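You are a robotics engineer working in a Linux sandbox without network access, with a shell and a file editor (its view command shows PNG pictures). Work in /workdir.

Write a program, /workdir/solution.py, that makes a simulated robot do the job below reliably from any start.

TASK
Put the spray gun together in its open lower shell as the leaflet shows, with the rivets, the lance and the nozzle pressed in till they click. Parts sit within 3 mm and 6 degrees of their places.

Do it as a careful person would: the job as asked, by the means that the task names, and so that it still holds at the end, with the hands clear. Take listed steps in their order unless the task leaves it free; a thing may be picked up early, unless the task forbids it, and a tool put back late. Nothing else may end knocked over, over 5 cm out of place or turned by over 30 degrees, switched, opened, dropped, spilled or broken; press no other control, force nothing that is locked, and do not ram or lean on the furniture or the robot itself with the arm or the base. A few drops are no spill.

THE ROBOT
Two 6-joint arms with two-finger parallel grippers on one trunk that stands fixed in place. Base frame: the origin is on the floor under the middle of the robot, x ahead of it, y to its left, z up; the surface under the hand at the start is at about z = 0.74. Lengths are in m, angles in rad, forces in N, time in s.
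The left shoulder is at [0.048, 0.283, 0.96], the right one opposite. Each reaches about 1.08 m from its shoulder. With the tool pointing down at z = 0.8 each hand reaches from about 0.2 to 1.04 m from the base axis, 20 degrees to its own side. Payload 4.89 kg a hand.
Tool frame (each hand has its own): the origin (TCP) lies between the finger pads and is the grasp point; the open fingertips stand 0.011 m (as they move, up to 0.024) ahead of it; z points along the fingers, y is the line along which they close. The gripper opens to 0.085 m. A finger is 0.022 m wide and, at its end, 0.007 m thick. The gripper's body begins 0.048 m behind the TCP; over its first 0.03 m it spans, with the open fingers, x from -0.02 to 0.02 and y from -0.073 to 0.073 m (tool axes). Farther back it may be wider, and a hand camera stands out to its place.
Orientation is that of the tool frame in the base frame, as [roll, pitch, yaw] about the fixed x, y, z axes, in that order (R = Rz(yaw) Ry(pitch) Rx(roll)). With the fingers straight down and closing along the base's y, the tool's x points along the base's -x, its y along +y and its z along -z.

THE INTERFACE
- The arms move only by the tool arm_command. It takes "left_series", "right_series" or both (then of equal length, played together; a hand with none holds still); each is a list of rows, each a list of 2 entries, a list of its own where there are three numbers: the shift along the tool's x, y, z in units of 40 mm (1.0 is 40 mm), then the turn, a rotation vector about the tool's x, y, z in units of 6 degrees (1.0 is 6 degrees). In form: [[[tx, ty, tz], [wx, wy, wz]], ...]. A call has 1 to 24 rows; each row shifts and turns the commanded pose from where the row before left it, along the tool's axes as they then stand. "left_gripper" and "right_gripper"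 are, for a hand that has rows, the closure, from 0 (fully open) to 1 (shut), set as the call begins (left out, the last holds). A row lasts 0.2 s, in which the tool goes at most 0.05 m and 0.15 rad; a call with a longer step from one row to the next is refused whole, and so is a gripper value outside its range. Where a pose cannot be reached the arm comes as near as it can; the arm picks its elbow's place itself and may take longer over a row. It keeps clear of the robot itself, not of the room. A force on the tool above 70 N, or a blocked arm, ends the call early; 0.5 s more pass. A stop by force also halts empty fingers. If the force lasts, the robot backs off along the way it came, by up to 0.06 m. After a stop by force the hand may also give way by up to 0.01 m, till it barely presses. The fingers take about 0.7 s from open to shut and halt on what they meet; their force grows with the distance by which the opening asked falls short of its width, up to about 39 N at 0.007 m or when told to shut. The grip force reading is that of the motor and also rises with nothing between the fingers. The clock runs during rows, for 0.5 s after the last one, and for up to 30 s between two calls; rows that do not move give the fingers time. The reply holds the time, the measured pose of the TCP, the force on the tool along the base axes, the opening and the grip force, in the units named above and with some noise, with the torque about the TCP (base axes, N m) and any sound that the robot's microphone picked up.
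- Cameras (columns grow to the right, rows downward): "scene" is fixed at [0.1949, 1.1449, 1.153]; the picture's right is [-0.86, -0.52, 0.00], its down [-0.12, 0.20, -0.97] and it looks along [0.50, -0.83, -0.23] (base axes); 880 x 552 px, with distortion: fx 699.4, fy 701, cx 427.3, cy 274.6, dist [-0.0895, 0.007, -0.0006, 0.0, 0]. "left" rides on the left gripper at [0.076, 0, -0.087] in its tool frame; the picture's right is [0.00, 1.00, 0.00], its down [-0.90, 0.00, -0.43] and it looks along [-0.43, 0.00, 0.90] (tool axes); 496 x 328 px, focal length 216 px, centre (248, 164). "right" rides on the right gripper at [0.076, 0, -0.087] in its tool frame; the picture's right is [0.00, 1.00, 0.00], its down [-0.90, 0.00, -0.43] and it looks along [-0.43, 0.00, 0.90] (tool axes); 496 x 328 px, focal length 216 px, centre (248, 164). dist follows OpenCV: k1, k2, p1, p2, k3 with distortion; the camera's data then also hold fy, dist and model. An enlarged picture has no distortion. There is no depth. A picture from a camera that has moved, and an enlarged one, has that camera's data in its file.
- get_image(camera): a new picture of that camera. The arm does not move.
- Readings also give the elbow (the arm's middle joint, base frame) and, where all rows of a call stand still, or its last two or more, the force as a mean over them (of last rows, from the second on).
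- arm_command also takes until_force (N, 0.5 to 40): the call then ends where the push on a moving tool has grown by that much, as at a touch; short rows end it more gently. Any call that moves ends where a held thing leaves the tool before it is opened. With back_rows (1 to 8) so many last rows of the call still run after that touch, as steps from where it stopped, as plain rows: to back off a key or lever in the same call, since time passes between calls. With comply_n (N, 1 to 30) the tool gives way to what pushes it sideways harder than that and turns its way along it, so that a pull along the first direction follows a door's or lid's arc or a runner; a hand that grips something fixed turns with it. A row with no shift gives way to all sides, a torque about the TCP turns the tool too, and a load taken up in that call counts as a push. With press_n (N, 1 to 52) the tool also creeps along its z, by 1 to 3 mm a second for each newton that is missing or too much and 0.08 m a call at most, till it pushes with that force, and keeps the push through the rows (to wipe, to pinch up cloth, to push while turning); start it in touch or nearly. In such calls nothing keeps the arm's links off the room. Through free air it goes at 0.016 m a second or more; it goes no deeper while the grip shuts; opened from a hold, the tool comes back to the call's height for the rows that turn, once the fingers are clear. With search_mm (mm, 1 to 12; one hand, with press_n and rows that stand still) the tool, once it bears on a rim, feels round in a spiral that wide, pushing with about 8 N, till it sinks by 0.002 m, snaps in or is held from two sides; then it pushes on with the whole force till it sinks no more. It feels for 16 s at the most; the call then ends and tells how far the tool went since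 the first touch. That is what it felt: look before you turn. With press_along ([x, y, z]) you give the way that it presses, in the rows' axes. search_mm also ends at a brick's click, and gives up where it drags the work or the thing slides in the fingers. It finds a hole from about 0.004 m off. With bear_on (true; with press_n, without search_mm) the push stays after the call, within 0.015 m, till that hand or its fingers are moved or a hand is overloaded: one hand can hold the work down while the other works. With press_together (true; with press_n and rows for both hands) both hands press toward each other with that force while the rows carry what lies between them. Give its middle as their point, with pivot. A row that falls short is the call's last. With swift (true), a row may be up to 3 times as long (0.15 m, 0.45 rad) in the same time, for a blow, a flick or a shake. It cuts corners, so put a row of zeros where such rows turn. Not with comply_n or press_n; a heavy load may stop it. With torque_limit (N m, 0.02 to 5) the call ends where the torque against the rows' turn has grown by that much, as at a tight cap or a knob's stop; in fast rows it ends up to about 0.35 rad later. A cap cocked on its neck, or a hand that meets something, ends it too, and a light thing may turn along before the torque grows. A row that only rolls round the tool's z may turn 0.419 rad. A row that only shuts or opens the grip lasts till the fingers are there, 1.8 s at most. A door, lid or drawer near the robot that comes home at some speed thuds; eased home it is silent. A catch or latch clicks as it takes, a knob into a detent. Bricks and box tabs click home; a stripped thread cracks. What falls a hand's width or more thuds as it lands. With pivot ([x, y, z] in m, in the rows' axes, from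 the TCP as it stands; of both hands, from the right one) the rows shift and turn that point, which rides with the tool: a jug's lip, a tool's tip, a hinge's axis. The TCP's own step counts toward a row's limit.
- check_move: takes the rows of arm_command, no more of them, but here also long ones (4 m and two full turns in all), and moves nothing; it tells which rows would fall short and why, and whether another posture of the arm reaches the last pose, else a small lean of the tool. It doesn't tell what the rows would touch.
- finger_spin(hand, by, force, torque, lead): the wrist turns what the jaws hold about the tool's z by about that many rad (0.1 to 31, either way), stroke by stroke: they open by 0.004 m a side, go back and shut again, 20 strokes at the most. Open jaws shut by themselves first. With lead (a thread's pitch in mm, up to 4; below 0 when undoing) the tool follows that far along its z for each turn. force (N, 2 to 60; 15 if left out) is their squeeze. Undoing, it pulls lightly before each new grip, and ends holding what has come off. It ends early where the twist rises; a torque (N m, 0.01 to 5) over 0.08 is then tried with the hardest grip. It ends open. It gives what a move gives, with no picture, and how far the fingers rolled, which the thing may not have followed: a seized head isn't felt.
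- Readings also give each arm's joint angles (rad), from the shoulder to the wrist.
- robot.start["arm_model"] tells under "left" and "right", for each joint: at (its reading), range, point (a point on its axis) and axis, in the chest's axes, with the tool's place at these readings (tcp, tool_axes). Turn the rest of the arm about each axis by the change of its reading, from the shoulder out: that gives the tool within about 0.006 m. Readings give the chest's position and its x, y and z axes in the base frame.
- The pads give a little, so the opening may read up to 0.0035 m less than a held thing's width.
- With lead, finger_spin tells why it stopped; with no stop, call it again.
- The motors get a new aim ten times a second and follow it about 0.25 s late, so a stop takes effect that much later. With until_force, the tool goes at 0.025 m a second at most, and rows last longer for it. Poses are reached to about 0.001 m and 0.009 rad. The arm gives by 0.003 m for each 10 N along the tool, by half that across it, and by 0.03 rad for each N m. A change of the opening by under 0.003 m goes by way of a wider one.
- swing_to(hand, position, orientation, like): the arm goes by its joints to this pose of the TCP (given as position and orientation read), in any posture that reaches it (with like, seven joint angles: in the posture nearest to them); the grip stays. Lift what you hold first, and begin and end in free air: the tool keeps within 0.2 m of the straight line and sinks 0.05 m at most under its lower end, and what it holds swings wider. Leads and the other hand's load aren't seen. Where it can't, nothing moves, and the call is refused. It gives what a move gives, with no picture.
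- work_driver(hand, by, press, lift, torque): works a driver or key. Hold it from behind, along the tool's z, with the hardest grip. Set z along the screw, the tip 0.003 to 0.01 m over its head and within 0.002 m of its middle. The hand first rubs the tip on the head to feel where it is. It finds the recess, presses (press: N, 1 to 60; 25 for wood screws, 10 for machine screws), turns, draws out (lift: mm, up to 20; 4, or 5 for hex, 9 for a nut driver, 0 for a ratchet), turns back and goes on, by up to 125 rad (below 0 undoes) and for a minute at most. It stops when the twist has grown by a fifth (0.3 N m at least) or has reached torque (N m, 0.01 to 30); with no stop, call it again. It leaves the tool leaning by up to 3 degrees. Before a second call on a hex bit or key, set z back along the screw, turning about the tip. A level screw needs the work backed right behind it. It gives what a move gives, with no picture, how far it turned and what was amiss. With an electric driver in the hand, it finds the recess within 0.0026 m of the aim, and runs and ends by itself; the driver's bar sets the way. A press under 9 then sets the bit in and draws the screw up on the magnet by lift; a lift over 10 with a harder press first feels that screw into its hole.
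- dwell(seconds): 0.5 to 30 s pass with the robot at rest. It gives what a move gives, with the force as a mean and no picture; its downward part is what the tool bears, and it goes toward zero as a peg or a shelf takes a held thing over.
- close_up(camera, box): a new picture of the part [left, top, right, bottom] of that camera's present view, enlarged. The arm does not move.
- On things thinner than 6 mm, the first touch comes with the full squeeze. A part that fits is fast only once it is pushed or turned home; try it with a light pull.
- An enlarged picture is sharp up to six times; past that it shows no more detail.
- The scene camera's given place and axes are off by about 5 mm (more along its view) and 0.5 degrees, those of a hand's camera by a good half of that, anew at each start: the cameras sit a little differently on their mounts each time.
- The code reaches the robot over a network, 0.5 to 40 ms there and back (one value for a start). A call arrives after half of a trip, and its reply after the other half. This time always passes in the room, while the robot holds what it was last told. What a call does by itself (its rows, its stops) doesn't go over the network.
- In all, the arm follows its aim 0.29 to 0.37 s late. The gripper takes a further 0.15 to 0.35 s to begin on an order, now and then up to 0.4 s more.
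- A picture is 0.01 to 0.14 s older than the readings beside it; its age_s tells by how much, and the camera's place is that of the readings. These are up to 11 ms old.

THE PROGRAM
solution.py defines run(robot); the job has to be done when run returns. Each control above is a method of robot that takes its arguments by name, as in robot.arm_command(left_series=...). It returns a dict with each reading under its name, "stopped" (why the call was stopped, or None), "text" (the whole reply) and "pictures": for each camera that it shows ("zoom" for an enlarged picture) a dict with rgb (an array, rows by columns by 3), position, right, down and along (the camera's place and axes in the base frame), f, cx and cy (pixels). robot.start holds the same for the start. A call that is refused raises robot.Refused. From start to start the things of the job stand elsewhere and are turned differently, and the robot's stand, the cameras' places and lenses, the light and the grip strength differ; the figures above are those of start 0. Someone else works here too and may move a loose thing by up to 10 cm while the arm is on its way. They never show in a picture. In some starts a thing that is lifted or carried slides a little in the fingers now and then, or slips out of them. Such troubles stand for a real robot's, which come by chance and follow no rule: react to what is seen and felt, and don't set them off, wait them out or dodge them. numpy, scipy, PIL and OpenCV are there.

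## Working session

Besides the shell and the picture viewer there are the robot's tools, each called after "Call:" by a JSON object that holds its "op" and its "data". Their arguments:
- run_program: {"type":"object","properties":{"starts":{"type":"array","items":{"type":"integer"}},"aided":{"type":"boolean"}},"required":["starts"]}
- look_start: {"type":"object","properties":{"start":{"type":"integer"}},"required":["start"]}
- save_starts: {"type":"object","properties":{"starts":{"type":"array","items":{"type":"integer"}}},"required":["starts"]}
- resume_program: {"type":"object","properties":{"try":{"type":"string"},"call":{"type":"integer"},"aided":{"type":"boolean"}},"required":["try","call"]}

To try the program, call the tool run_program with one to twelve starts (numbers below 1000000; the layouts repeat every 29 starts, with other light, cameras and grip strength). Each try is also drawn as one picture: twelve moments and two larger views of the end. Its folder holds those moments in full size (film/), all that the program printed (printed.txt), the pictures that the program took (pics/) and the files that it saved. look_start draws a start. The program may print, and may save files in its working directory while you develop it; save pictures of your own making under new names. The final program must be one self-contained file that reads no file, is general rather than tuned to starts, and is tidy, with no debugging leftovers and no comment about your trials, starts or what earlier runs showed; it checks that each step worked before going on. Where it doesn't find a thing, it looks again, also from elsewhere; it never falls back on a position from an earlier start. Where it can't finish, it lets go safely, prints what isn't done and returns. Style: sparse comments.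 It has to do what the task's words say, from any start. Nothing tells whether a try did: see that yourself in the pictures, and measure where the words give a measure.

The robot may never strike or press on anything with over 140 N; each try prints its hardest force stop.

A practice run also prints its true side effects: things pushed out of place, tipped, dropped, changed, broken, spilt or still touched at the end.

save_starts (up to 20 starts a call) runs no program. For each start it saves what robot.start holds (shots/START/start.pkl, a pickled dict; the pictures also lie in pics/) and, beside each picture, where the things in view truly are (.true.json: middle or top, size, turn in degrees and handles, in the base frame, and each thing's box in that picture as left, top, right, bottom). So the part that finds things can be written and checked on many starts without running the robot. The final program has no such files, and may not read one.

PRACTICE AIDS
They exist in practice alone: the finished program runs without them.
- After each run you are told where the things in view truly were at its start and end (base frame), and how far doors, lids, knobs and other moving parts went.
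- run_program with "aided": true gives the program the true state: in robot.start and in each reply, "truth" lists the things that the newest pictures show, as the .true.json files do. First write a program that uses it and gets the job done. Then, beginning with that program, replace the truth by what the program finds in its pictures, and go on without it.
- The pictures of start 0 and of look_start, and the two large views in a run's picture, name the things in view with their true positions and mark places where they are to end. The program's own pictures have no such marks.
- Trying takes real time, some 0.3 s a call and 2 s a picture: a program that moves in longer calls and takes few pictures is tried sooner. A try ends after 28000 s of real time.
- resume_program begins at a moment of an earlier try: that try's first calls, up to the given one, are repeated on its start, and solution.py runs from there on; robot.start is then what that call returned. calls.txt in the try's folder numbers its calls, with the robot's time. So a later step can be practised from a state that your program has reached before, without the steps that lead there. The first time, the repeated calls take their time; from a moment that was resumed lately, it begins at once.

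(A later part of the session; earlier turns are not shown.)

```bash
cd /workdir && cat dev/p6_cell.py
```

```text
# ---------------------------------------------------------------- the work cell

def spread(x, y, z, roll, pitch, yaw):
    return np.maximum([x * MM, y * MM, z * MM, roll * DEG, pitch * DEG, yaw * DEG], 1e-5)


FIXED = spread(0, 0, 0, 0, 0, 0)
FLAT = spread(10, 10, 0, 0, 0, 10)
FALLEN = spread(10, 10, 10, 5, 5, 10)
NUDGED = spread(2, 2, 0, 0, 0, 1)
SEATED = spread(3, 3, 0.1, 0.3, 0.3, 6)
IN_HAND = spread(1.5, 0.3, 1.5, 0.5, 3, 0.5)
NARROW = (4, 2, 1, 0.6, 0.6)
WIDE = (10, 5, 2.5, 1.2, 0.7)
WIDEST = (20, 12) + WIDE
EASE = 0.4
FRONT, BACK = 0.585, 0.955
DITHER = np.array([(0, 0), (0, 0), (0.7, 0.7), (-0.7, -0.7), (0.8, -0.8), (-0.8, 0.8), (0, 1.8), (0, -1.8)])


class Hold:
    """A tool pose in a part's frame (mm, degrees). The fingers close on a width; their tips lie beyond the point
    by tip, and to the camera's side of it by aside."""

    def __init__(self, point, yaw, width, tip, pitch=0, aside=0):
        self.width = width * MM
        self.T = (at_mm(*point) @ rz(yaw * DEG) @ ry(-pitch * DEG) @ DOWN @ at_mm(aside, 0, tip)
                  @ shift(z=-finger_reach(self.width)))


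def leaning(point, yaw, width, pitches):
    """Holds whose lowest fingertip corner is level with the point."""
    return [Hold(point, yaw, width, -11 * abs(np.tan(pitch * DEG)), pitch) for pitch in pitches]


def both_ways(point, yaw, width):
    return [hold for side in (0, 180) for hold in leaning(point, yaw + side, width, (0, 15, -15, 30, -30))]


def all_round(point, yaw, width, tip):
    """Holds from all round one line of closing, with the pads' middle or one of their corners on the point."""
    return [Hold(point, yaw + side, width, depth, pitch, aside) for aside, depth in ((0, tip), (7, 3.2), (-7, 3.2))
            for side in (0, 180) for pitch in range(-180, 180, 10)]


def ball(x, y, z, radius):
    return (np.array([x, y, z]) + radius * np.r_[np.eye(3), -np.eye(3)]) * MM


class Part(Body):
    """holds: those by which its arm can fit it; spare: more that will do to shift it; turns: the ways it can lie;
    spots: what to enlarge; sure: the share of edges that proves it; seat: its pose in the gun, once it is in."""

    def __init__(self, name, shape, arm=None, holds=(), spare=(), turns=(np.eye(4),), spots=None, sure=0.5):
        super().__init__(shape, None)
        self.name, self.arm, self.holds, self.spare, self.sure = name, arm, list(holds), list(spare), sure
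        self.lies = [lying(shape, turned) for turned in turns]
        self.spots = [shape.corners] if spots is None else [ball(*spot) for spot in spots]
        self.seat = self.taken_from = None
        self.doubtful = False


class Joint:
    """How a part goes into its seat in a host. clear: how far out it is lined up; near: how close counts as in;
    key: its leading point (all mm); behind: the part whose model the host stands in for."""

    def __init__(self, host, seat, clear, spots=None, host_spots=None, key=(0, 0, 0), near=2.5, force=6,
                 way=(0, 0, -1), behind=None):
        self.host, self.seat, self.spots, self.host_spots = host, seat, spots, host_spots
        self.clear, self.near, self.key = clear * MM, near * MM, np.array(key) * MM
        self.force, self.way, self.behind = force, np.array(way), behind


def viewpoint(arm, point, distance, yaw=0, lean=0):
    """A tool pose, leaning no more than it must, that has the point in the clear part of the picture."""
    for extra in range(0, 45, 5):
        T = rz(yaw * DEG) @ ry(-(lean + extra) * DEG) @ DOWN
        T[:3, 3] = point - apply(T @ arm.lens.mount, distance * unit((0, -0.3, 1)))
        if arm.kinematics.ease(T) > EASE:
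            break
    return T


def effort(A, B):
    distance, angle = gap(A, B)
    return distance + 0.06 * angle


class Cell:
    """What is known of the table, and the ways to look at and handle the things on it."""

    def __init__(self, robot):
        self.robot, self.latest = robot, robot.start
        self.table, self.snaps = 0.74, 0
        left = self.left = Arm(self, 'left', (0.56, 0.36, 0.98))
        right = self.right = Arm(self, 'right', (0.58, -0.36, 0.98))
        quarters = [(-55, 60, 16, 55), (45, 55, 16, 50), (75, -45, 16, 50), (-20, -50, 16, 45)]
        self.gun = Part('lower shell', lower_shell(), left, leaning((71.5, -24, 5), 102.4, 45.5, (0, 10, 18, 25, 32)),
                        spots=quarters)
        self.top = Part('top shell', top_shell(), right, leaning((63.6, 12, 3), 102.4, 45.5, (0, 10, 18, 25)),
                        both_ways((63.6, 12, 3), 102.4, 45.5), spots=quarters)
        self.pipe = Part('valve pipe', pipe(), left, leaning((19, 0, 1), 0, 23, (25, 30, 35)),
                         [Hold((3, 0, 1), yaw, 23, 0) for yaw in (0, 180)] + both_ways((-58, 0, -7), 0, 10.2),
                         spots=[(10, -5, 0, 30), (-155, 0, 0, 28), (56, -164, 0, 28)], sure=0.35)
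        self.lock = Part('trigger lock', lock(), left,
                         leaning((-20, 0, 11), 180, 8.9, (0, -10, -20)) + leaning((-20, 0, 11), 0, 8.9, (0, 10, 20)),
                         both_ways((-15.3, 0, 6), 90, 44) + all_round((-15.3, 0, 17), 90, 44, 3), (np.eye(4), rx(np.pi / 2)))
        self.trigger = Part('trigger', trigger(), left, leaning((4.8, -45, 11), 100.9, 10.6, (0, 10, 18, 25)),
                            both_ways((4.8, -45, 11), 100.9, 10.6) + both_ways((10.3, -74, 11), 97.4, 10.6),
                            spots=[(2, -20, 12, 30), (8, -80, 12, 30)])
        self.lance = Part('lance', lance(), right, [Hold((28, 0, 0), 180, 26.4, 7)], both_ways((0, 0, -7), 0, 26.4),
                          spots=[(-62, 0, 0, 36), (62, 0, 0, 36)], sure=0.4)
        self.nozzle = Part('nozzle', nozzle(), right, [Hold((-10.5, 0, 0), 180, 21.9, 6)],
                           all_round((-7, 0, 0), 0, 21.9, 6) + all_round((0, 0, 0), 90, 32.2, 6),
                           (np.eye(4), ry(-np.pi / 2)), sure=0.4)
        by_head = [Hold((-3, 0, 0), 180, 12.6, 4, lean - 90) for lean in (0, 8, 15, 22)]
        by_head += [Hold((-2.5, 0, 0), 180, 12.6, 3.2, lean - 90, 7) for lean in (32, 37, 42)]
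        spare = all_round((-2.5, 0, 0), 0, 12.6, 4) + all_round((10, 0, 1), 90, 31.9, 2)
        self.rivets = [Part(f'rivet {i + 1}', rivet(), right, by_head, spare, (ry(8.3 * DEG), TIP_DOWN, ry(-np.pi / 2)),
                            sure=0.35) for i in range(5)]
        self.rack = Part('rivet rack', rack(True), right, spots=[(-70, 0, 20, 60), (70, 0, 20, 60)], sure=0.4)
        self.parts = [self.top, self.pipe, self.lock, self.trigger, self.lance, self.nozzle, *self.rivets, self.rack,
                      self.gun]

    def others(self, *but):
        for part in self.parts:
            if part.seat is not None:
                part.T = self.gun.T @ part.seat
        return [part for part in self.parts if part.T is not None and part not in but]

    def make_way(self, arm):
        """Parks the other arm, unless it holds something."""
        other = self.right if arm is self.left else self.left
        if not other.load and gap(other.aim, other.park)[0] > 0.03:
            other.travel(other.park)

    # -------- seeing

    def close_ups(self, arm, part, spots=None):
        """Enlarged pictures of those of the part's spots that the camera can see."""
        views = []
        for spot in part.spots if spots is None else spots:
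            points = apply(part.T, spot)
            seen = apply(inv(arm.tool @ arm.lens.mount), points)
            if ((abs(seen[:, :2]) * FOCAL < seen[:, 2:] * [WIDTH / 2, HEIGHT / 2]).all(1)).any():
                views.append(arm.picture(points))
        return views

    def best_fit(self, views, part, trials, needed):
        """Fits the part from each (pose, freedom, reach) and takes the best pose, if that is good enough."""
        others = [other for other in self.others(part) if part is not self.gun or other.seat is None]
        fits = []
        for T, freedom, reach in trials:
            body = Body(part.shape, T)
            fits.append((fit(views, [(body, freedom)], others, reach)[0] - 0.05 * (freedom is FALLEN), body.T))
        score, T = max(fits, key=lambda entry: entry[0], default=(0, None))
        note('fit', part.name, [round(float(f[0]), 2) for f in fits], T is not None and fmt(T), T is not None and part.T is not None and tw(inv(part.T) @ T))
        if score > needed:
            part.T = T
        return score > needed

    def measure(self, arm, part, freedom=FLAT):
        """Refits the part from where the arm stands."""
        trials = [(part.T, freedom, reach) for reach in (NARROW, WIDE)]
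        part.doubtful = not self.best_fit(self.close_ups(arm, part), part, trials, part.sure)
        if part.doubtful:
            raise Mishap(f'the {part.name} is not where it was')

    def guesses(self, arm, part):
        """Likely poses on the table from a whole picture, in groups that lie close together."""
        view, others, groups = arm.picture(), [other for other in self.others(part) if not other.doubtful], []
        found = [entry for lie in part.lies for entry in by_colour(view, part.shape, lie, self.table, others)]
        note('guesses', part.name, [(round(s, 2), fmt(T)) for s, T in found])
        for likeness, T in sorted(found, key=lambda entry: -entry[0]):
            if likeness > 0.3:
                if not groups or norm(apply(T, part.shape.middle) - apply(groups[-1][0], part.shape.middle)) > 0.02:
                    groups.append([])
                groups[-1].append(T)
        return groups

    def find(self, arm, part):
        """Finds a part that lies flat on the table, from here or else from elsewhere."""
        for group in self.guesses(arm, part):
            middle = apply(group[0], part.shape.middle)
            view = arm.picture(middle + 1.1 * (apply(group[0], part.shape.corners) - middle))
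            if self.best_fit([view], part, [(T, FLAT, WIDE) for T in group], part.sure):
                return
        self.search(arm, part)

    def inspect(self, arm, part, poses):
        """Looks at a place from two sides and fits the part there: as posed, on the table and on top of things."""
        middle, radius = apply(poses[0], part.shape.middle), norm(np.ptp(part.shape.corners, axis=0)) / 2
        views, trials = [], []
        for side in (-0.06, 0.06):
            arm.travel(viewpoint(arm, middle, 0.17 + 0.7 * radius) @ shift(y=side), opening=0.085)
            views.append(arm.picture(middle + ball(0, 0, 0, 20 + radius / MM)))
        ground = Relief(self.others(part), self.table)
        for T in poses:
            dots = apply(T, part.shape.dots)
            lifts = [0] if part in (self.gun, self.rack) else [0, self.table - dots[:, 2].min(), ground.overlap(dots)]
            for lift in [lift for i, lift in enumerate(lifts) if all(abs(lift - other) > 0.002 for other in lifts[:i])]:
                trials += [(above(T, lift), FLAT, reach) for reach in (NARROW, WIDEST)]
                trials += [(above(T, lift), FALLEN, reach) for reach in (WIDE, WIDEST) if len(lifts) > 1]
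        return self.best_fit(views, part, trials, part.sure + 0.1)

    def rivet_guesses(self, arm, rivet, point):
        view, others = arm.picture(point + ball(0, 0, 0, 55)), self.others(rivet)
        ground, found = Relief(others, self.table), Part(rivet.name, rivet.shape)
        trials = [(T, FLAT, NARROW) for lie in rivet.lies for _, T in by_outline(view, rivet.shape, lie, ground, point, others)]
        return [[found.T]] if self.best_fit([view], found, trials, 0.45) else []

    def search(self, arm, part):
        """Finds a part again: where it last was, where it was taken from, or else further and further from there."""
        self.make_way(arm)
        last = arm.tool[:3, 3] if part.T is None else part.middle
        haunts = [T for T in (part.T, part.taken_from) if T is not None and norm((apply(T, part.shape.middle) - last)[:2]) < 0.04]
        found = bool(haunts) and self.inspect(arm, part, haunts)
        small = part in self.rivets
        step, distance = ((0.075, 0.11), 0.22) if small else ((0.14, 0.2), 0.36)
        points = [np.array([x, y, self.table]) for x in last[0] + step[0] * np.arange(-5, 6) if 0.56 < x < 1.02
                  for y in last[1] + step[1] * np.arange(-4, 5) if -0.55 < y < 0.6]
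        for point in sorted(points, key=lambda point: norm(point - last)):
            station = viewpoint(arm, point, distance)
            parked = (self.right if arm is self.left else self.left).tool
            if not found and arm.kinematics.ease(station) > 0.2 and abs((station - parked)[1, 3]) > 0.2:
                arm.travel(station, opening=0.085)
                groups = self.rivet_guesses(arm, part, point) if small else self.guesses(arm, part)
                found = any(self.inspect(arm, part, group) for group in groups[:2])
        if not found:
            raise Trouble(f'the {part.name} was not found')
        part.doubtful = False

    def calibrate(self, arm, shell, stations, height):
        """Finds how the camera sits on the hand from several views of a shell."""
        halves = [np.c_[box(-115, 115, y, y + 100), [16] * 4] * MM for y in (-95, -5)]
        arm.lens.mount, groups = CAMERA.copy(), []
        for yaw, lean in stations:
            arm.travel(viewpoint(arm, shell.middle, 0.26, yaw, lean))
            groups.append([arm.picture(apply(shell.T, half)) for half in halves])
        others = self.others(shell)
        fit(sum(groups, []), [(shell, spread(10, 10, height, 0, 0, 5))], others, WIDE + (0.6,), [arm.lens])
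        scores = [fit(group, [(shell, FIXED)], others, (0.7,))[0] for group in groups]
        note('calibrate', arm.name, np.round(scores, 2), fmt(shell.T), tw(inv(CAMERA) @ arm.lens.mount))
        if min(scores) < 0.55:
            arm.lens.mount = CAMERA.copy()
            raise Mishap(f'the views of the {shell.name} do not agree')

    def sight(self, arm, joint):
        """Measures the held part and its host in the same pictures."""
        part, host, old = arm.load, joint.host, joint.host.T
        views = self.close_ups(arm, part, joint.spots) + self.close_ups(arm, host, joint.host_spots)
        others = self.others(part, host, joint.behind)
        for reach, slack in ((NARROW, 1), (WIDE, 4)):
            held, host.T = Body(part.shape, arm.held, arm.lens), old
            scores = fit(views, [(held, IN_HAND * [slack, 1, slack, 1, slack, 1]), (host, NUDGED * slack)], others, reach)
            note('sight', part.name, np.round(scores, 2), 'in hand', tw(held.T @ inv(arm.held)), 'host', tw(inv(old) @ host.T))
            if min(scores) > 0.45:
                break
        if scores[0] > 0.3:
            arm.held = inv(arm.tool) @ views[0].tool @ held.T
            part.T = arm.tool @ arm.held
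        if scores[1] < 0.45:
            host.T, self.gun.doubtful = old, True
            raise Mishap(f'the {host.name} is not where it was')
        if scores[0] <= 0.3:
            raise Mishap(f'the {part.name} is not seen in the hand')

    def lies_in(self, part, seat):
        miss = norm(part.middle - apply(self.gun.T @ seat, part.shape.middle))
        return miss < 3 * MM and gap(self.gun.T @ seat, part.T)[1] < (30 if part in self.rivets else 4) * DEG

    def check_seat(self, arm, part, seat):
        """Makes sure that the part lies in this seat in the gun."""
        part.seat, part.T = None, self.gun.T @ seat
        views = self.close_ups(arm, part) + [arm.picture(apply(self.gun.T, self.gun.shape.corners))]
        scores = fit(views, [(part, SEATED), (self.gun, NUDGED)], self.others(part, self.gun), NARROW)
        note('seated', part.name, np.round(scores, 2), tw(inv(self.gun.T @ seat) @ part.T))
        part.doubtful = scores[0] < part.sure or not self.lies_in(part, seat)
        if part.doubtful:
            self.gun.doubtful = scores[1] < 0.3
            raise Mishap(f'the {part.name} is not in its seat')
        part.seat = inv(self.gun.T) @ part.T

    # -------- handling

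    def room(self, tool, opening, dots):
        """How near the hand comes to these points, the table, or the leaflet and chart that lean behind it."""
        boxes = hand_boxes(opening)
        p = apply(inv(tool), np.reshape(dots, (-1, 3)))[:, None]
        near = norm(np.maximum(np.maximum(boxes[..., 0] - p, p - boxes[..., 1]), 0), axis=2).min(initial=1)
        x, _, z = apply(above(tool, -self.table), [boxes[:, (0, 1, 2), k] for k in np.ndindex(2, 2, 2)]).T
        back = max(BACK + 0.02, tool[0, 3] + 0.04)
        return min(near, z.min() + 0.001, (back + 0.58 * z - x).min())

    def flaw(self, arm, hold, T, dots=()):
        """0 if the arm has ample reach and room for this hold on a part at this pose; over 1 if too little."""
        tool = T @ hold.T
        if tool[2, 2] > -np.cos(58 * DEG):
            return 99
        cramped = max(0.002 - self.room(tool, hold.width + 0.008, dots), 0) / 0.0015
        if cramped > 3:
            return cramped
        ease = min(arm.kinematics.ease(tool @ shift(z=-back)) for back in (0, 0.06))
        return cramped + max(EASE - ease, 0) / 0.2

    def clutter(self, *but):
        return np.concatenate([part.dots for part in self.others(*but)])

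    def choose(self, part, goal):
        """The first of the part's holds that suits both here and at the goal, or else the least bad."""
        dots = self.clutter(part)
        flaws = [self.flaw(part.arm, hold, part.T, dots) + self.flaw(part.arm, hold, goal) for hold in part.holds]
        note('choose', part.name, np.round(flaws, 2))
        return part.holds[int(np.argmin(flaws))]

    def take(self, arm, part, hold):
        """Grips the part where it lies."""
        self.make_way(arm)
        part.seat = None
        arm.travel(part.T @ hold.T @ shift(z=-0.085), opening=0.085)
        self.measure(arm, part)
        target, dots = part.T @ hold.T, self.clutter(part)
        for opening in hold.width + np.array([0.016, 0.012, 0.008]):
            if self.room(target, opening, dots) > 0.0018:
                break
        part.doubtful, part.taken_from = True, part.T
        arm.move(target @ shift(z=-0.03), step=0.02, opening=opening, rest=3)
        arm.settle(target @ shift(z=-0.03), 1.2 * MM, tries=2)
        if arm.move(arm.aim @ shift(z=0.03), step=0.005, until_force=5, rest=3):
            arm.move(above(arm.aim, 0.001), rest=2)
        if gap(arm.tool, target)[0] < 0.003:
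            arm.grip(0)
            if abs(arm.opening - hold.width) < 0.003:
                off = to_twist(inv(arm.tool) @ target)
                note('off', tw(from_twist(off)))
                arm.load, arm.held, arm.span = part, from_twist(off * [1, 0, 1, 0, 1, 0]) @ inv(hold.T), arm.opening
                return
            arm.grip(opening)
        arm.move(target @ shift(z=-0.06))
        raise Mishap(f'the {part.name} was not gripped')

    def carry(self, arm, goal):
        """Takes the held part to this pose, low over whatever lies on the way."""
        part = arm.load
        relief = Relief(self.others(part), self.table + 0.012, 0.01)
        points = np.r_[apply(arm.held, part.shape.dots), finger_shape(arm.span).dots]
        margin = np.outer(0.007 + 0.11 * norm(points, axis=1), UP)
        stops = waypoints([arm.aim, *arm.kinematics.route(arm.aim, goal @ inv(arm.held))], 0.015)
        lifts = maximum_filter1d([max(relief.overlap(apply(T, points) - margin), 0) for T in stops], 3)
        note('carry', part.name, np.round(lifts * 1000).astype(int).tolist())
        if lifts[0] > 0.003 and arm.move(above(stops[0], lifts[0]), step=0.005, until_force=15):
            raise Mishap(f'the {part.name} is caught')
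        arm.reach(*map(above, stops[1:], lifts[1:]), stops[-1], step=0.02)

    def release(self, arm):
        arm.grip(arm.opening + 0.008)
        arm.move(arm.aim @ shift(z=-0.025), step=0.008)
        arm.move(arm.aim @ shift(z=-0.05), step=0.02, opening=0.085, rest=4)

    def set_down(self, arm, place):
        ground = Relief(self.others(arm.load), self.table)
        height = max(ground.overlap(apply(place, arm.load.shape.dots)), 0) + 0.007
        self.carry(arm, above(place, height))
        arm.move(above(arm.aim, -height - 0.004), step=0.003, until_force=3)
        self.release(arm)

    def put_aside(self, part, avoid=()):
        """Lays the part right way up at the nearest free place where its own arm can take it to fit it."""
        dots, ground = self.clutter(part), Relief([*self.others(part), *avoid], self.table, 0.025)
        arms = sorted((self.left, self.right), key=lambda arm: arm is not part.arm)
        ways = [(self.flaw(arm, hold, part.T, dots) + 0.3 * k + (1 + (part.T @ hold.T)[2, 2]), arm, hold)
                for k, arm in enumerate(arms) for hold in part.spare + part.holds]
        ways = sorted((way for way in ways if way[0] < 1.6), key=lambda way: way[0])
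        side = 1 if part.arm is self.left else -1
        places = [shift(x, side * y, self.table) @ rz(yaw) @ part.lies[0] for x in np.arange(0.6, 0.92, 0.02)
                  for y in np.arange(0.04, 0.36, 0.03) for yaw in np.arange(-180, 180, 15) * DEG]
        for place in sorted(places, key=lambda place: effort(part.T, place)) if ways else ():
            x, y, _ = (points := apply(place, part.shape.dots)).T
            if (FRONT < x.min() and x.max() < BACK and y.min() > -0.39 and ground.height(points).max() < self.table + MM
                    and any(self.flaw(part.arm, hold, place, dots) == 0 for hold in part.holds)):
                for _, arm, hold in ways:
                    if self.flaw(arm, hold, place, dots) < 0.5:
                        note('aside', part.name, arm.name, fmt(place), fmt(part.T @ hold.T), fmt(place @ hold.T))
                        self.take(arm, part, hold)
                        self.set_down(arm, place)
                        part.T = place
                        return self.measure(arm, part)
        note('no place aside', part.name, len(ways))

    def make_ready(self, part):
        """If the part can't be taken as it lies, shifts the loose neighbours that hinder, or else the part itself."""
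        def hindered(dots):
            return min(self.flaw(part.arm, hold, part.T, dots) for hold in part.holds) > 1

        if hindered(self.clutter(part)) and not hindered(()):
            for other in self.others(part, self.gun, self.rack, self.nozzle, *self.rivets):
                if other.seat is None and hindered(other.dots):
                    self.put_aside(other)
        if hindered(self.clutter(part)):
            self.put_aside(part)

    def insert(self, arm, joint):
        """Brings the held part in line with its seat and leads it in."""
        host = joint.host
        outside = shift(*-joint.way * joint.clear) @ joint.seat
        self.carry(arm, host.T @ outside)
        for across in DITHER:
            for _ in range(3):
                self.sight(arm, joint)
                hover = host.T @ at_mm(*np.insert(across, abs(joint.way).argmax(), 0)) @ outside
                miss, twist = gap(arm.load.T, hover)
                if miss < 3 * MM and twist < 2 * DEG:
                    break
                self.carry(arm, hover)
            arm.settle(hover @ inv(arm.held), 0.5 * MM, apply(arm.held, joint.key))
            stroke = host.T[:3, :3] @ joint.way * (joint.clear + 0.002)
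            arm.move(shift(*stroke) @ arm.aim, step=0.003, until_force=joint.force, rest=2)
            rest = (host.T @ joint.seat - arm.load.T)[:3, 3] @ unit(stroke)
            note('in', arm.load.name, round(rest * 1000, 1), tw(inv(host.T @ joint.seat) @ arm.load.T))
            if rest < joint.near:
                return
            arm.move(hover @ inv(arm.held), step=0.005, rest=3)
        raise Mishap(f'the {arm.load.name} does not go in')

    def let_go(self):
        """Puts back what the hands hold, and lifts them clear."""
        for arm in (self.right, self.left):
            if arm.load is self.gun:
                self.release(arm)
            elif arm.load:
                self.set_down(arm, arm.load.taken_from)
            elif arm.aim[2, 3] < self.table + 0.1:
                arm.move(above(arm.aim, 0.04), step=0.01)

    def persist(self, action):
        """Runs a step; after a mishap it empties the hands, finds what is in doubt and begins the step anew."""
        for attempt in range(8):
            try:
                if attempt:
                    self.let_go()
                    for part in self.parts:
                        if part.doubtful:
                            self.search(self.arm_near(part), part)
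                return action()
            except Mishap as mishap:
                print(f'{mishap}; trying again')
                note('MISHAP', mishap)
        raise Trouble('too much went wrong')

    def arm_near(self, part):
        return part.arm if abs(part.middle[1]) < 0.12 else self.left if part.middle[1] > 0 else self.right
```

```bash
cd /workdir && cat dev/p7_job.py
```

```text
# ---------------------------------------------------------------- the job

GUN_PLACE = (0.745, 0.05)


class Job(Cell):
    def __init__(self, robot):
        super().__init__(robot)
        gun = self.gun
        self.joints = {
            self.pipe: Joint(gun, at_mm(*PIPE_SEAT), 22, [ball(5, -10, 0, 35), ball(56, -164, 0, 25)],
                             [ball(40, 55, 16, 45), ball(80, -55, 16, 45)]),
            self.lock: Joint(gun, at_mm(*LOCK_PIN, 5.5), 27, None, [ball(75, -60, 16, 45)]),
            self.trigger: Joint(gun, at_mm(*TRIGGER_PIN, 5.5), 27, None, [ball(0, 50, 16, 50), ball(10, -60, 16, 55)]),
            self.top: Joint(gun, at_mm(0, 0, SHELL_HEIGHT), 17, None, [])}

    def survey_right(self):
        arm = self.right
        self.make_way(arm)
        arm.travel(shift(0.77, -0.2, 1.06) @ DOWN, opening=0.085)
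        balance(arm.picture())
        self.find(arm, self.top)
        self.find(arm, self.rack)
        self.calibrate(arm, self.top, [(70, 12), (15, 30), (-45, 15), (0, 0)], 3)
        self.table = self.rack.T[2, 3] = self.top.T[2, 3]
        self.measure(arm, self.rack)
        self.rack.shape = rack(False)
        self.nozzle.T = self.rack.T @ RACK_NOZZLE
        for part, place in zip(self.rivets, RACK_RIVETS):
            part.T = pose((self.rack.T @ place)[:3, 3]) @ TIP_DOWN

    def survey_left(self):
        arm = self.left
        self.make_way(arm)
        arm.travel(shift(0.76, 0.05, 1.06) @ DOWN, opening=0.085)
        balance(arm.picture())
        self.find(arm, self.gun)
        self.find(arm, self.lance)
        self.calibrate(arm, self.gun, [(20, 15), (-30, 32), (-20, 0), (-85, 15)], 0.2)
        self.gun.T[2, 3] = self.table
        arm.travel(shift(0.74, 0.27, 1.06) @ DOWN)
        for part in (self.pipe, self.trigger, self.lock):
            self.find(arm, part)

    # -------- sliding the gun

    def sweep(self, start, goal):
        """The bodies that the gun and its pipe cover on the way."""
        poses = [between(start, goal, share) for share in np.linspace(0.2, 1, 5 + int(8 * gap(start, goal)[1]))]
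        return ([Body(self.gun.shape, T) for T in poses] +
                [Body(self.pipe.shape, T @ at_mm(*PIPE_SEAT)) for T in (poses[-1:] if self.pipe.seat is None else poses)])

    def in_the_way(self, bodies):
        ground = Relief(bodies, self.table, 0.008)
        return [part for part in self.others(self.gun) if part.seat is None and ground.overlap(part.dots) > 0.004]

    def clear_away(self, bodies):
        circle = self.sweep(*(shift(*GUN_PLACE, self.table) @ rz(yaw * DEG) for yaw in (-95, 90)))
        for part in self.in_the_way(bodies):
            if part.holds:
                self.put_aside(part, bodies + circle)

    def slide_gun(self, goal):
        arm, gun = self.left, self.gun
        self.clear_away(self.sweep(gun.T, goal))
        self.take(arm, gun, self.choose(gun, goal))
        start = arm.tool @ arm.held
        arm.reach(*(between(start, goal, k / 20) @ inv(arm.held) for k in range(1, 21)), step=0.008)
        gun.T = goal
        self.release(arm)
        self.measure(arm, gun)

    def bring_gun_near(self):
        """Slides the shell no further than it takes for the arms to reach the seats in it."""
        def within_reach(T, limit):
            return all(any(self.flaw(part.arm, hold, T @ joint.seat) <= limit for hold in part.holds)
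                       for part, joint in self.joints.items() if part.seat is None)

        def cost(T):
            way = self.sweep(start, T)
            far = max(body.dots[:, 0].max() for body in way) > max(self.gun.dots[:, 0].max(), BACK) + 0.003
            return effort(start, T) + far + sum(0.2 if part.holds else 1 for part in self.in_the_way(way))

        start = self.gun.T
        if not within_reach(start, 0.4):
            goals = [shift(x, y, self.table) @ rz(yaw * DEG) for x in np.arange(0.72, 0.9, 0.015)
                     for y in np.arange(-0.01, 0.12, 0.02) for yaw in range(-100, -40, 10)]
            goals = filter(lambda T: within_reach(T, 0), sorted(goals, key=lambda T: effort(start, T)))
            self.slide_gun(min(islice(goals, 40), key=cost))

    def turn_gun(self):
        """Brings the gun near and turns its muzzle to the right, where the rest of the parts are."""
        near, turned = (shift(*GUN_PLACE, self.table) @ rz(yaw * DEG) for yaw in (-95, 90))
        if heading(self.gun.T) < 0:
            self.slide_gun(near)
        if effort(self.gun.T, turned) > 0.025:
            self.slide_gun(turned)

    # -------- the steps

    def lay_in(self, part, joint):
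        arm = part.arm
        if not self.lies_in(part, joint.seat):
            self.make_ready(part)
            self.take(arm, part, self.choose(part, self.gun.T @ joint.seat))
            self.insert(arm, joint)
            self.release(arm)
            self.check_seat(arm, part, joint.seat)
        part.seat = inv(self.gun.T) @ part.T

    def fit_inside(self, part):
        self.bring_gun_near()
        self.lay_in(part, self.joints[part])

    def fit_top(self):
        arm, gun, top = self.right, self.gun, self.top
        self.bring_gun_near()
        self.make_way(arm)
        arm.travel(gun.T @ self.choose(top, gun.T).T @ shift(z=-0.1), opening=0.085)
        if top.taken_from is None:
            self.measure(arm, gun)
        self.lay_in(top, self.joints[top])
        self.parts.remove(top)
        gun.name, gun.shape = 'gun', top_shell(2 * SHELL_HEIGHT)

    def fit_rivet(self, rivet, hole):
        arm = self.right
        self.turn_gun()
        seat = at_mm(*hole, 2 * SHELL_HEIGHT) @ rz(-heading(self.gun.T)) @ TIP_DOWN
        self.lay_in(rivet, Joint(self.gun, above(seat, 0.002), 28, [ball(10, 0, 0, 18)],
                                 [ball(*hole, 32, 12), ball(*hole, 32, 70)], key=(26, 0, 0), near=12, force=3))
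        home = pose(apply(self.gun.T @ seat, (-5.9 * MM, 0, 0))) @ DOWN @ shift(z=-finger_reach(0))
        self.snaps = 0
        arm.travel(above(home, 0.035), opening=0)
        arm.reach(above(home, 0.012), step=0.008)
        for force in (12, 25):
            arm.move(above(home, -0.004 - force * 0.0005), step=0.002, until_force=force)
            proud = arm.tool[2, 3] - home[2, 3]
            note('pressed', round(proud * 1000, 1), self.snaps)
            if self.snaps:
                break
        arm.move(above(home, 0.02), step=0.005)
        arm.reach(above(home, 0.06), opening=0.085)
        if abs(proud) > (1.5 if self.snaps else 0.7) * MM:
            rivet.seat, rivet.doubtful, self.gun.doubtful = None, True, True
            raise Mishap(f'{rivet.name} did not click')
        rivet.seat = seat

    def plug_in(self, part, behind, mouth, shoulder):
        """While the left hand holds the gun, pushes a part into the coupler whose mouth is at this x of the part
        behind it, and tries it with a pull."""
        arm, gun, seat = self.right, self.gun, behind.seat @ at_mm(mouth - shoulder, 0)
        if self.lies_in(part, seat):
            part.seat = inv(gun.T) @ part.T
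            return
        if not self.left.load:
            if part is self.lance:
                self.turn_gun()
            if part.middle[1] > gun.middle[1] - 0.17:
                self.put_aside(part, [Body(Shape().prism([box(-400, 400, -170, 400)], 0, 30, TABLE).done(), pose(gun.T[:3, 3]))])
            self.make_ready(part)
            self.take(self.left, gun, Hold((-27, 63, 8), 180, 51.5, -3, 15))
        socket = Part('coupler', coupler(0).done(), spots=[(12, 0, 0, 18)])
        socket.T, tip = gun.T @ behind.seat @ at_mm(mouth, 0), shoulder + PLUG_LENGTH
        joint = Joint(socket, at_mm(-shoulder, 0), PLUG_LENGTH + 5, [ball(tip - 12, 0, 0, 18), ball(max(tip - 65, -5), 0, 0, 25)],
                      key=(tip, 0, 0), near=5, way=(1, 0, 0), behind=behind)
        self.take(arm, part, part.holds[0])
        self.snaps = 0
        self.insert(arm, joint)
        home, inward = socket.T @ joint.seat @ inv(arm.held), socket.T[:3, 0]
        for depth in (0.005, 0.009, 0.014, 0.02):
            if not self.snaps:
                arm.move(shift(*inward * depth) @ home, step=0.002, until_force=20, rest=1)
        arm.move(home, step=0.003, rest=2)
        fast = arm.move(shift(*inward * -0.025) @ home, step=0.002, until_force=4 if self.snaps else 10)
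        note('pulled', fast is not None, self.snaps, tw(inv(socket.T @ joint.seat) @ part.T))
        if not fast:
            raise Mishap(f'the {part.name} did not click')
        self.release(arm)
        self.measure(arm, part, NUDGED)
        part.seat = inv(gun.T) @ part.T
        note('seat', fmt(part.seat))

    def straighten_trigger(self):
        """The trigger swings as the gun is handled: pinches it back to the middle of its play."""
        arm, gun, seat = self.left, self.gun, self.joints[self.trigger].seat
        grasp = seat @ Hold((10.3, -74, 9), -82.6, 10.6, 0).T
        self.let_go()
        self.make_way(arm)
        for _ in range(4):
            arm.travel(gun.T @ grasp @ shift(z=-0.085), opening=0.085)
            self.measure(arm, gun)
            self.measure(arm, self.trigger, SEATED)
            note('trigger', fmt(inv(gun.T) @ self.trigger.T))
            self.trigger.seat = inv(gun.T) @ self.trigger.T
            if abs(heading(self.trigger.seat)) < 0.8 * DEG:
                return
            target = gun.T @ grasp
            arm.move(target @ shift(z=-0.03), step=0.02, opening=0.032, rest=3)
            if not arm.move(target, step=0.005, until_force=5, rest=3):
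                arm.settle(target)
                arm.grip(0.009)
            self.release(arm)
            self.trigger.seat = seat

    def steps(self):
        return [('finding the top shell and the rack', self.survey_right),
                ('finding the other parts', self.survey_left),
                *((f'fitting the {part.name}', partial(self.fit_inside, part)) for part in (self.pipe, self.lock, self.trigger)),
                ('fitting the top shell', self.fit_top),
                *((f'pressing in {part.name}', partial(self.fit_rivet, part, hole)) for part, hole in zip(self.rivets, HOLES)),
                ('plugging in the lance', partial(self.plug_in, self.lance, self.pipe, PIPE_MOUTH, LANCE_SHOULDER)),
                ('plugging in the nozzle', partial(self.plug_in, self.nozzle, self.lance, LANCE_MOUTH, NOZZLE_SHOULDER)),
                ('setting the trigger straight', self.straighten_trigger)]

    def withdraw(self):
        """Empties the hands, gently if it can, and parks the arms."""
        for _ in range(2):
            with suppress(Mishap, self.robot.Refused):
                self.let_go()
        for arm in (self.right, self.left):
            with suppress(Mishap, self.robot.Refused):
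                if arm.load:
                    arm.move(above(arm.aim, -0.08), step=0.004, until_force=4)
                    self.release(arm)
                arm.travel(arm.park, opening=0.085)
```

```bash
cd /workdir && ls runs | tail -12; for d in runs/026*; do echo $d; ls $d; done; grep -h -n "MISHAP\|INGUN" runs/026*/log.txt | cut -c1-400
```

```text
022_start7
022_start9
023_start5
023_start7
024_start2
024_start3
025_start2
025_start3
026_start0
026_start11
026_start18
026_start5
runs/026_start0
calls.txt
film
film.png
log.txt
pics
printed.txt
solution.py
views.pkl
runs/026_start11
calls.txt
film
film.png
log.txt
pics
printed.txt
solution.py
views.pkl
runs/026_start18
calls.txt
film
film.png
log.txt
pics
printed.txt
solution.py
views.pkl
runs/026_start5
calls.txt
film
film.png
log.txt
pics
printed.txt
solution.py
views.pkl
399:   MISHAP the nozzle did not click
34:   MISHAP the left hand did not arrive
43:   MISHAP the left hand did not arrive
160:   MISHAP the trigger was not gripped
548:   INGUN shell 0,0,14 0 | pipe -14,-23,16 -124 | trigger 10,-1,14 0 | lock 56,-63,15 2 | shell 0,0,24 0 | rivet 56,-7,22 102 | rivet 20,80,22 85 | rivet -38,-74,22 90 | rivet -91,77,22 89 | rivet -70,47,22 91 | lance -218,62,16 -116 | nozzle -314,62,15 78
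419:   INGUN shell 0,0,14 0 | pipe -15,-23,16 -124 | trigger 10,-1,14 0 | lock 55,-64,15 0 | shell 0,0,24 0 | rivet 56,-7,22 91 | rivet 21,80,22 93 | rivet -39,-74,22 90 | rivet -90,78,22 90 | rivet -69,48,22 89 | lance -217,64,16 -118 | nozzle -314,64,15 -54
464:   INGUN shell 0,0,14 0 | pipe -14,-23,16 -124 | trigger 10,-2,14 0 | lock 56,-64,15 0 | shell 0,0,24 0 | rivet 56,-7,22 66 | rivet 20,79,22 90 | rivet -39,-74,22 90 | rivet -91,77,22 85 | rivet -70,47,22 89 | lance -218,62,16 -151 | nozzle -314,62,16 33
```

View /workdir/start0/pics/000_scene.png

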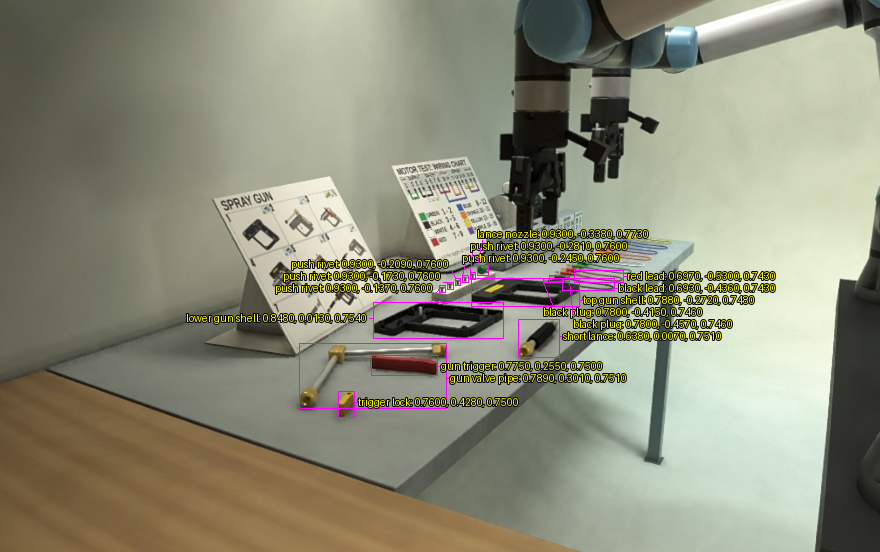

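```bash
cd /workdir && sed -n 365,440p runs/026_start0/log.txt | cut -c1-230; tail -5 runs/026_start0/log.txt | cut -c1-600
```

```text
#383 t591.4 r n3 {'until_force': 20} p[694.0, -136.6, 771.6] F[0.4, -4.1, 1.2] M[0.12, -0.01, -0.05] w26.6 g39 
#384 t592.7 r n3 {'until_force': 20} p[694.0, -134.3, 772.1] F[-0.9, -8.2, 2.9] M[0.03, 0.02, -0.23] w26.6 g38 heard: snap|
#385 t594.3 r n5 {} p[694.0, -140.1, 771.9] F[-1.0, 1.0, 2.8] M[0.06, 0.13, 0.01] w26.6 g39 
#386 t595.5 r n13 {'until_force': 4} p[693.7, -142.0, 772.0] F[-0.2, -0.8, 2.2] M[0.04, 0.01, 0.04] w26.6 g38 stopped in row 3 (right hand): |
   pulled True 1 [-1.31, 0.94, 0.25, 0.17, -0.08, 0.06]
#387 t598.0 r n7 {'right_gripper': 0.59} p[694.0, -141.6, 771.3] F[0.0, -0.3, -0.3] M[-0.02, -0.05, -0.02] w34.3 g0 
#388 t599.5 r n4 {} p[693.7, -140.5, 796.4] F[0.0, -0.5, 0.6] M[-0.02, -0.02, 0.0] w34.3 g0 
#389 t601.6 r n7 {'right_gripper': 0.0} p[692.6, -140.9, 845.2] F[-0.4, -0.3, -0.4] M[0.0, -0.02, -0.02] w85.2 g0 
   fit lance [0.82, 0.82] [694.54 -169.43 755.68 yaw 91.30 tilt 0.26 0.06] [-1.04, -0.04, 0.0, -0.0, -0.0, -0.04]
   seat [-219.27 63.51 15.45 yaw -0.24 tilt 0.26 0.06]
   CHECKPOINT s11 391
#392 t607.4 r n24 {'right_gripper': 0.0} p[929.1, -326.9, 876.0] F[0.2, 0.2, 0.5] M[0.03, -0.01, 0.03] w85.2 g0 
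#393 t608.9 r n4 {'right_gripper': 0.0} p[928.7, -325.9, 876.1] F[-0.1, -0.6, -0.5] M[-0.01, -0.04, 0.01] w85.2 g0 
   fit nozzle [0.75, 0.75] [929.45 -337.83 773.02 yaw -89.67 tilt 0.00 -0.00] [0.77, -0.43, -0.0, -0.0, 0.0, -0.01]
#395 t610.9 r n6 {'right_gripper': 0.55} p[929.5, -327.1, 820.5] F[0.4, -0.6, -0.4] M[0.01, 0.02, 0.0] w38.3 g0 
#396 t613.4 r n9 {'until_force': 5} p[929.5, -328.5, 791.3] F[-0.1, -0.2, 0.0] M[0.03, 0.0, 0.01] w38.3 g0 
#397 t616.1 r n7 {'right_gripper': 1.0} p[929.5, -328.7, 790.5] F[0.5, -0.7, 0.3] M[-0.02, 0.0, 0.02] w21.8 g39 
   off [-1.37, 0.1, -0.53, -0.21, -0.11, -0.11]
   carry nozzle [11, 11, 12, 12, 12, 11, 10, 5, 6, 7, 7, 8, 9, 9, 10, 11, 11, 12, 13, 14, 14, 15, 16, 16, 23, 27, 27, 27]
#398 t617.4 r n3 {'until_force': 15} p[928.4, -327.0, 800.9] F[-0.1, -0.7, -0.4] M[-0.02, -0.02, 0.01] w21.8 g39 
#399 t622.9 r n24 {} p[722.9, -298.4, 797.1] F[-0.2, 0.1, 0.1] M[0.03, -0.01, 0.0] w21.8 g38 
#400 t625.4 r n9 {} p[698.2, -295.3, 771.0] F[0.1, 0.4, -0.7] M[0.05, 0.0, -0.02] w21.8 g39 
   sight nozzle [0.41 0.78] in hand [0.34, 0.08, -0.22, -0.07, 0.3, 0.07] host [0.82, 1.36, -0.01, -0.0, -0.0, -0.05]
   sight nozzle [0.41 0.78] in hand [0.76, 0.09, -1.09, -0.08, 0.61, 0.05] host [0.82, 1.41, -0.0, -0.0, -0.0, -0.2]
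#404 t627.3 r n4 {} p[695.9, -295.4, 771.1] F[0.6, 0.2, -0.6] M[0.0, -0.03, 0.0] w21.8 g39 
#405 t630.0 r n10 {'until_force': 6} p[695.7, -274.4, 772.3] F[-0.3, -3.1, 1.0] M[-0.05, 0.02, 0.02] w21.8 g39 
   in nozzle -0.6 [0.65, -0.35, 0.69, -0.09, 0.14, -0.17]
#406 t631.3 r n3 {'until_force': 20} p[696.3, -272.3, 771.3] F[-0.6, -7.2, 0.5] M[-0.06, 0.04, 0.07] w21.8 g38 
#407 t632.5 r n3 {'until_force': 20} p[696.2, -269.9, 770.7] F[-0.8, -10.7, 0.8] M[-0.16, -0.02, -0.01] w21.8 g39 
#408 t634.0 r n4 {'until_force': 20} p[695.8, -265.9, 770.5] F[-0.9, -15.6, 1.3] M[-0.19, 0.11, -0.08] w21.8 g38 
#409 t635.5 r n4 {'until_force': 20} p[695.8, -262.9, 770.7] F[0.0, -23.6, 0.5] M[-0.17, 0.08, -0.12] w21.8 g39 
#410 t638.0 r n9 {} p[696.2, -274.6, 770.8] F[-0.4, 0.8, -0.2] M[0.07, 0.0, 0.04] w21.8 g38 
#411 t641.3 r n13 {'until_force': 10} p[696.8, -299.3, 770.0] F[0.2, 0.2, -0.9] M[-0.01, 0.03, 0.01] w21.8 g39 
   pulled False 0 [-24.29, -0.99, -1.51, -0.21, 0.2, -0.06]
   MISHAP the nozzle did not click
   CHECKPOINT m411 411
   carry nozzle [27, 27, 24, 16, 15, 14, 14, 13, 12, 11, 10, 9, 8, 7, 6, 5, 4, 3, 2, 1, 1, 6, 6, 6, 6, 6, 5, 4]
#412 t643.2 r n6 {'until_force': 15} p[696.2, -299.1, 797.9] F[1.0, 0.6, 0.1] M[-0.03, 0.02, -0.01] w21.8 g39 
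#413 t648.7 r n24 {} p[903.8, -324.3, 799.5] F[1.2, 0.1, -0.2] M[0.0, -0.01, 0.04] w21.8 g38 
#414 t651.0 r n8 {} p[929.6, -327.8, 796.7] F[0.6, -0.5, 0.2] M[-0.05, 0.01, 0.0] w21.8 g39 
#415 t652.4 r n4 {'until_force': 3} p[930.1, -328.1, 790.0] F[0.3, -0.2, 0.7] M[0.0, 0.01, -0.01] w21.8 g39 stopped in row 4 (right hand): |
#416 t654.9 r n7 {'right_gripper': 0.65} p[930.1, -328.1, 790.0] F[-0.2, 0.0, 0.5] M[0.01, -0.01, 0.01] w29.3 g0 
#417 t656.4 r n4 {} p[930.8, -327.8, 814.4] F[0.5, 0.0, 0.0] M[-0.01, -0.02, 0.0] w29.3 g0 
#418 t658.5 r n7 {'right_gripper': 0.0} p[929.0, -326.6, 865.5] F[-0.7, 0.4, -0.2] M[-0.03, 0.01, 0.01] w84.6 g0 
#419 t661.2 l n7 {'left_gripper': 0.29} p[690.5, 28.3, 772.3] F[1.3, 0.1, -0.2] M[-0.02, -0.01, -0.01] w61.3 g0 
#420 t662.6 l n4 {} p[690.3, 35.2, 796.3] F[1.3, 0.9, -0.8] M[-0.02, 0.0, 0.0] w61.3 g0 
#421 t664.7 l n7 {'left_gripper': 0.0} p[690.7, 47.8, 845.1] F[0.0, 0.4, 0.1] M[0.04, 0.01, -0.01] w85.4 g0 
#422 t668.8 l n17 {} p[557.0, 357.1, 976.5] F[0.0, 0.5, -0.4] M[0.0, 0.0, 0.02] w85.4 g0 
#423 t672.7 r n16 {'right_gripper': 0.0} p[966.6, -398.2, 876.1] F[0.0, -0.9, -0.6] M[-0.02, -0.01, -0.01] w84.6 g0 
#425 t674.9 r n7 {'right_gripper': 0.0} p[962.8, -279.1, 875.4] F[-0.3, 0.4, 0.8] M[0.02, -0.01, 0.02] w84.6 g0 
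   fit nozzle [0.5, 0.5, 0.52, 0.52, 0.0, 0.0, -0.05, -0.05, 0.56, 0.56, 0.52, 0.53, 0.0, 0.0, -0.05, -0.05] [929.42 -337.11 773.02 yaw -89.94 tilt 0.00 -0.00] [-1.0, -0.71, -0.63, -0.38, 0.35, 0.02]
#427 t679.4 r n14 {} p[579.4, -361.5, 980.3] F[-0.5, 0.9, -0.1] M[-0.01, 0.01, -0.03] w84.6 g0 
#428 t682.9 l n14 {'left_gripper': 0.0} p[787.9, -7.2, 935.5] F[0.1, -0.7, 0.0] M[0.03, 0.0, 0.02] w85.4 g0 
#430 t685.0 l n7 {'left_gripper': 0.0} p[786.4, 109.4, 934.9] F[0.0, 0.1, 0.5] M[-0.02, 0.0, 0.0] w85.4 g0 
   fit gun [0.76, 0.76, 0.76, 0.76] [753.62 49.54 740.22 yaw 90.47 tilt -0.00 0.00] [-1.97, -1.44, 0.0, 0.0, 0.0, -1.07]
#432 t689.4 l n16 {'left_gripper': 0.0} p[691.9, 47.5, 853.8] F[-0.8, 0.1, -0.9] M[-0.01, 0.03, -0.01] w85.4 g0 
   fit gun [0.82, 0.82] [753.80 49.61 740.22 yaw 90.52 tilt -0.00 0.00] [0.07, -0.18, 0.0, 0.0, 0.0, 0.05]
#437 t691.6 l n6 {'left_gripper': 0.2} p[692.4, 34.4, 801.4] F[0.8, -0.2, 0.0] M[0.02, 0.0, 0.04] w68.1 g0 
#438 t693.1 l n4 {} p[692.2, 35.0, 800.0] F[0.0, -0.3, -0.4] M[0.01, -0.02, 0.06] w68.1 g0 
#439 t694.6 l n4 {} p[689.9, 36.1, 800.3] F[0.2, 0.4, -0.3] M[0.01, 0.0, -0.01] w68.1 g0 
#440 t697.1 l n9 {'until_force': 5} p[690.2, 27.2, 770.7] F[-0.4, 0.0, 0.1] M[0.01, -0.01, -0.04] w68.1 g0 
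#441 t699.8 l n7 {'left_gripper': 1.0} p[690.3, 27.3, 770.9] F[-2.5, 1.4, 3.0] M[0.15, 0.23, -0.08] w52.0 g39 
   off [0.79, 0.7, -0.5, 0.26, 0.01, -0.21]
#442 t703.6 r n16 {'right_gripper': 0.0} p[928.9, -326.6, 875.3] F[-0.1, 0.8, -0.2] M[0.0, 0.0, 0.02] w84.6 g0 
   fit nozzle [0.76, 0.76] [929.76 -337.39 773.02 yaw -89.60 tilt 0.00 -0.00] [0.29, 0.34, -0.0, 0.0, 0.0, 0.34]
#444 t705.7 r n6 {'right_gripper': 0.55} p[928.4, -326.6, 820.2] F[-0.8, -0.4, -0.3] M[0.01, 0.03, -0.01] w38.0 g0 
#445 t707.2 r n4 {} p[930.1, -327.1, 820.4] F[-0.4, 1.0, 0.5] M[0.01, -0.01, -0.01] w38.0 g0 
#446 t709.7 r n9 {'until_force': 5} p[929.9, -326.8, 791.7] F[-0.1, -0.7, -0.4] M[0.02, 0.02, 0.02] w38.0 g0 
#447 t712.4 r n7 {'right_gripper': 1.0} p[929.9, -326.8, 791.6] F[-0.3, 0.3, 0.3] M[-0.02, 0.0, -0.01] w22.1 g39 
   off [0.09, 0.22, 0.58, 0.09, 0.23, 0.22]
   carry nozzle [11, 12, 12, 12, 12, 11, 9, 6, 6, 7, 8, 8, 9, 10, 10, 11, 12, 12, 13, 14, 14, 15, 16, 16, 25, 27, 28, 28]
#448 t713.7 r n3 {'until_force': 15} p[930.5, -326.0, 802.2] F[-0.3, 0.5, -0.1] M[-0.03, 0.01, 0.01] w22.1 g39 
#449 t719.2 r n24 {} p[719.1, -302.5, 799.8] F[0.0, -0.2, -0.3] M[-0.01, 0.0, 0.02] w22.1 g39 
#450 t721.6 r n9 {} p[692.4, -299.3, 774.4] F[-0.3, 0.2, 0.2] M[-0.04, 0.0, 0.02] w22.1 g39 
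   sight nozzle [0.6  0.81] in hand [0.14, -0.01, -0.28, 0.01, -0.01, -0.05] host [2.09, 0.79, -0.01, -0.0, -0.0, -0.05]
   carry nozzle [28, 28]
#500 t784.4 r n4 {'right_gripper': 0.0} p[580.4, -358.6, 979.3] F[-1.0, 0.1, -0.5] M[0.01, -0.02, 0.0] w85.1 g0 
#501 t787.7 l n13 {'left_gripper': 0.0} p[558.3, 358.3, 976.0] F[-0.2, -0.4, -1.2] M[-0.01, 0.01, -0.01] w85.3 g0 
#502 t790.8 l n12 {'left_gripper': 0.0} p[739.0, 97.8, 1060.7] F[0.2, -0.1, 0.0] M[0.0, -0.03, -0.01] w85.3 g0 
#504 t793.9 l n12 {} p[554.7, 356.3, 974.3] F[0.3, -0.2, -0.3] M[-0.03, 0.0, 0.0] w85.3 g0 
   aftermath Mishap('the left hand did not arrive')
```

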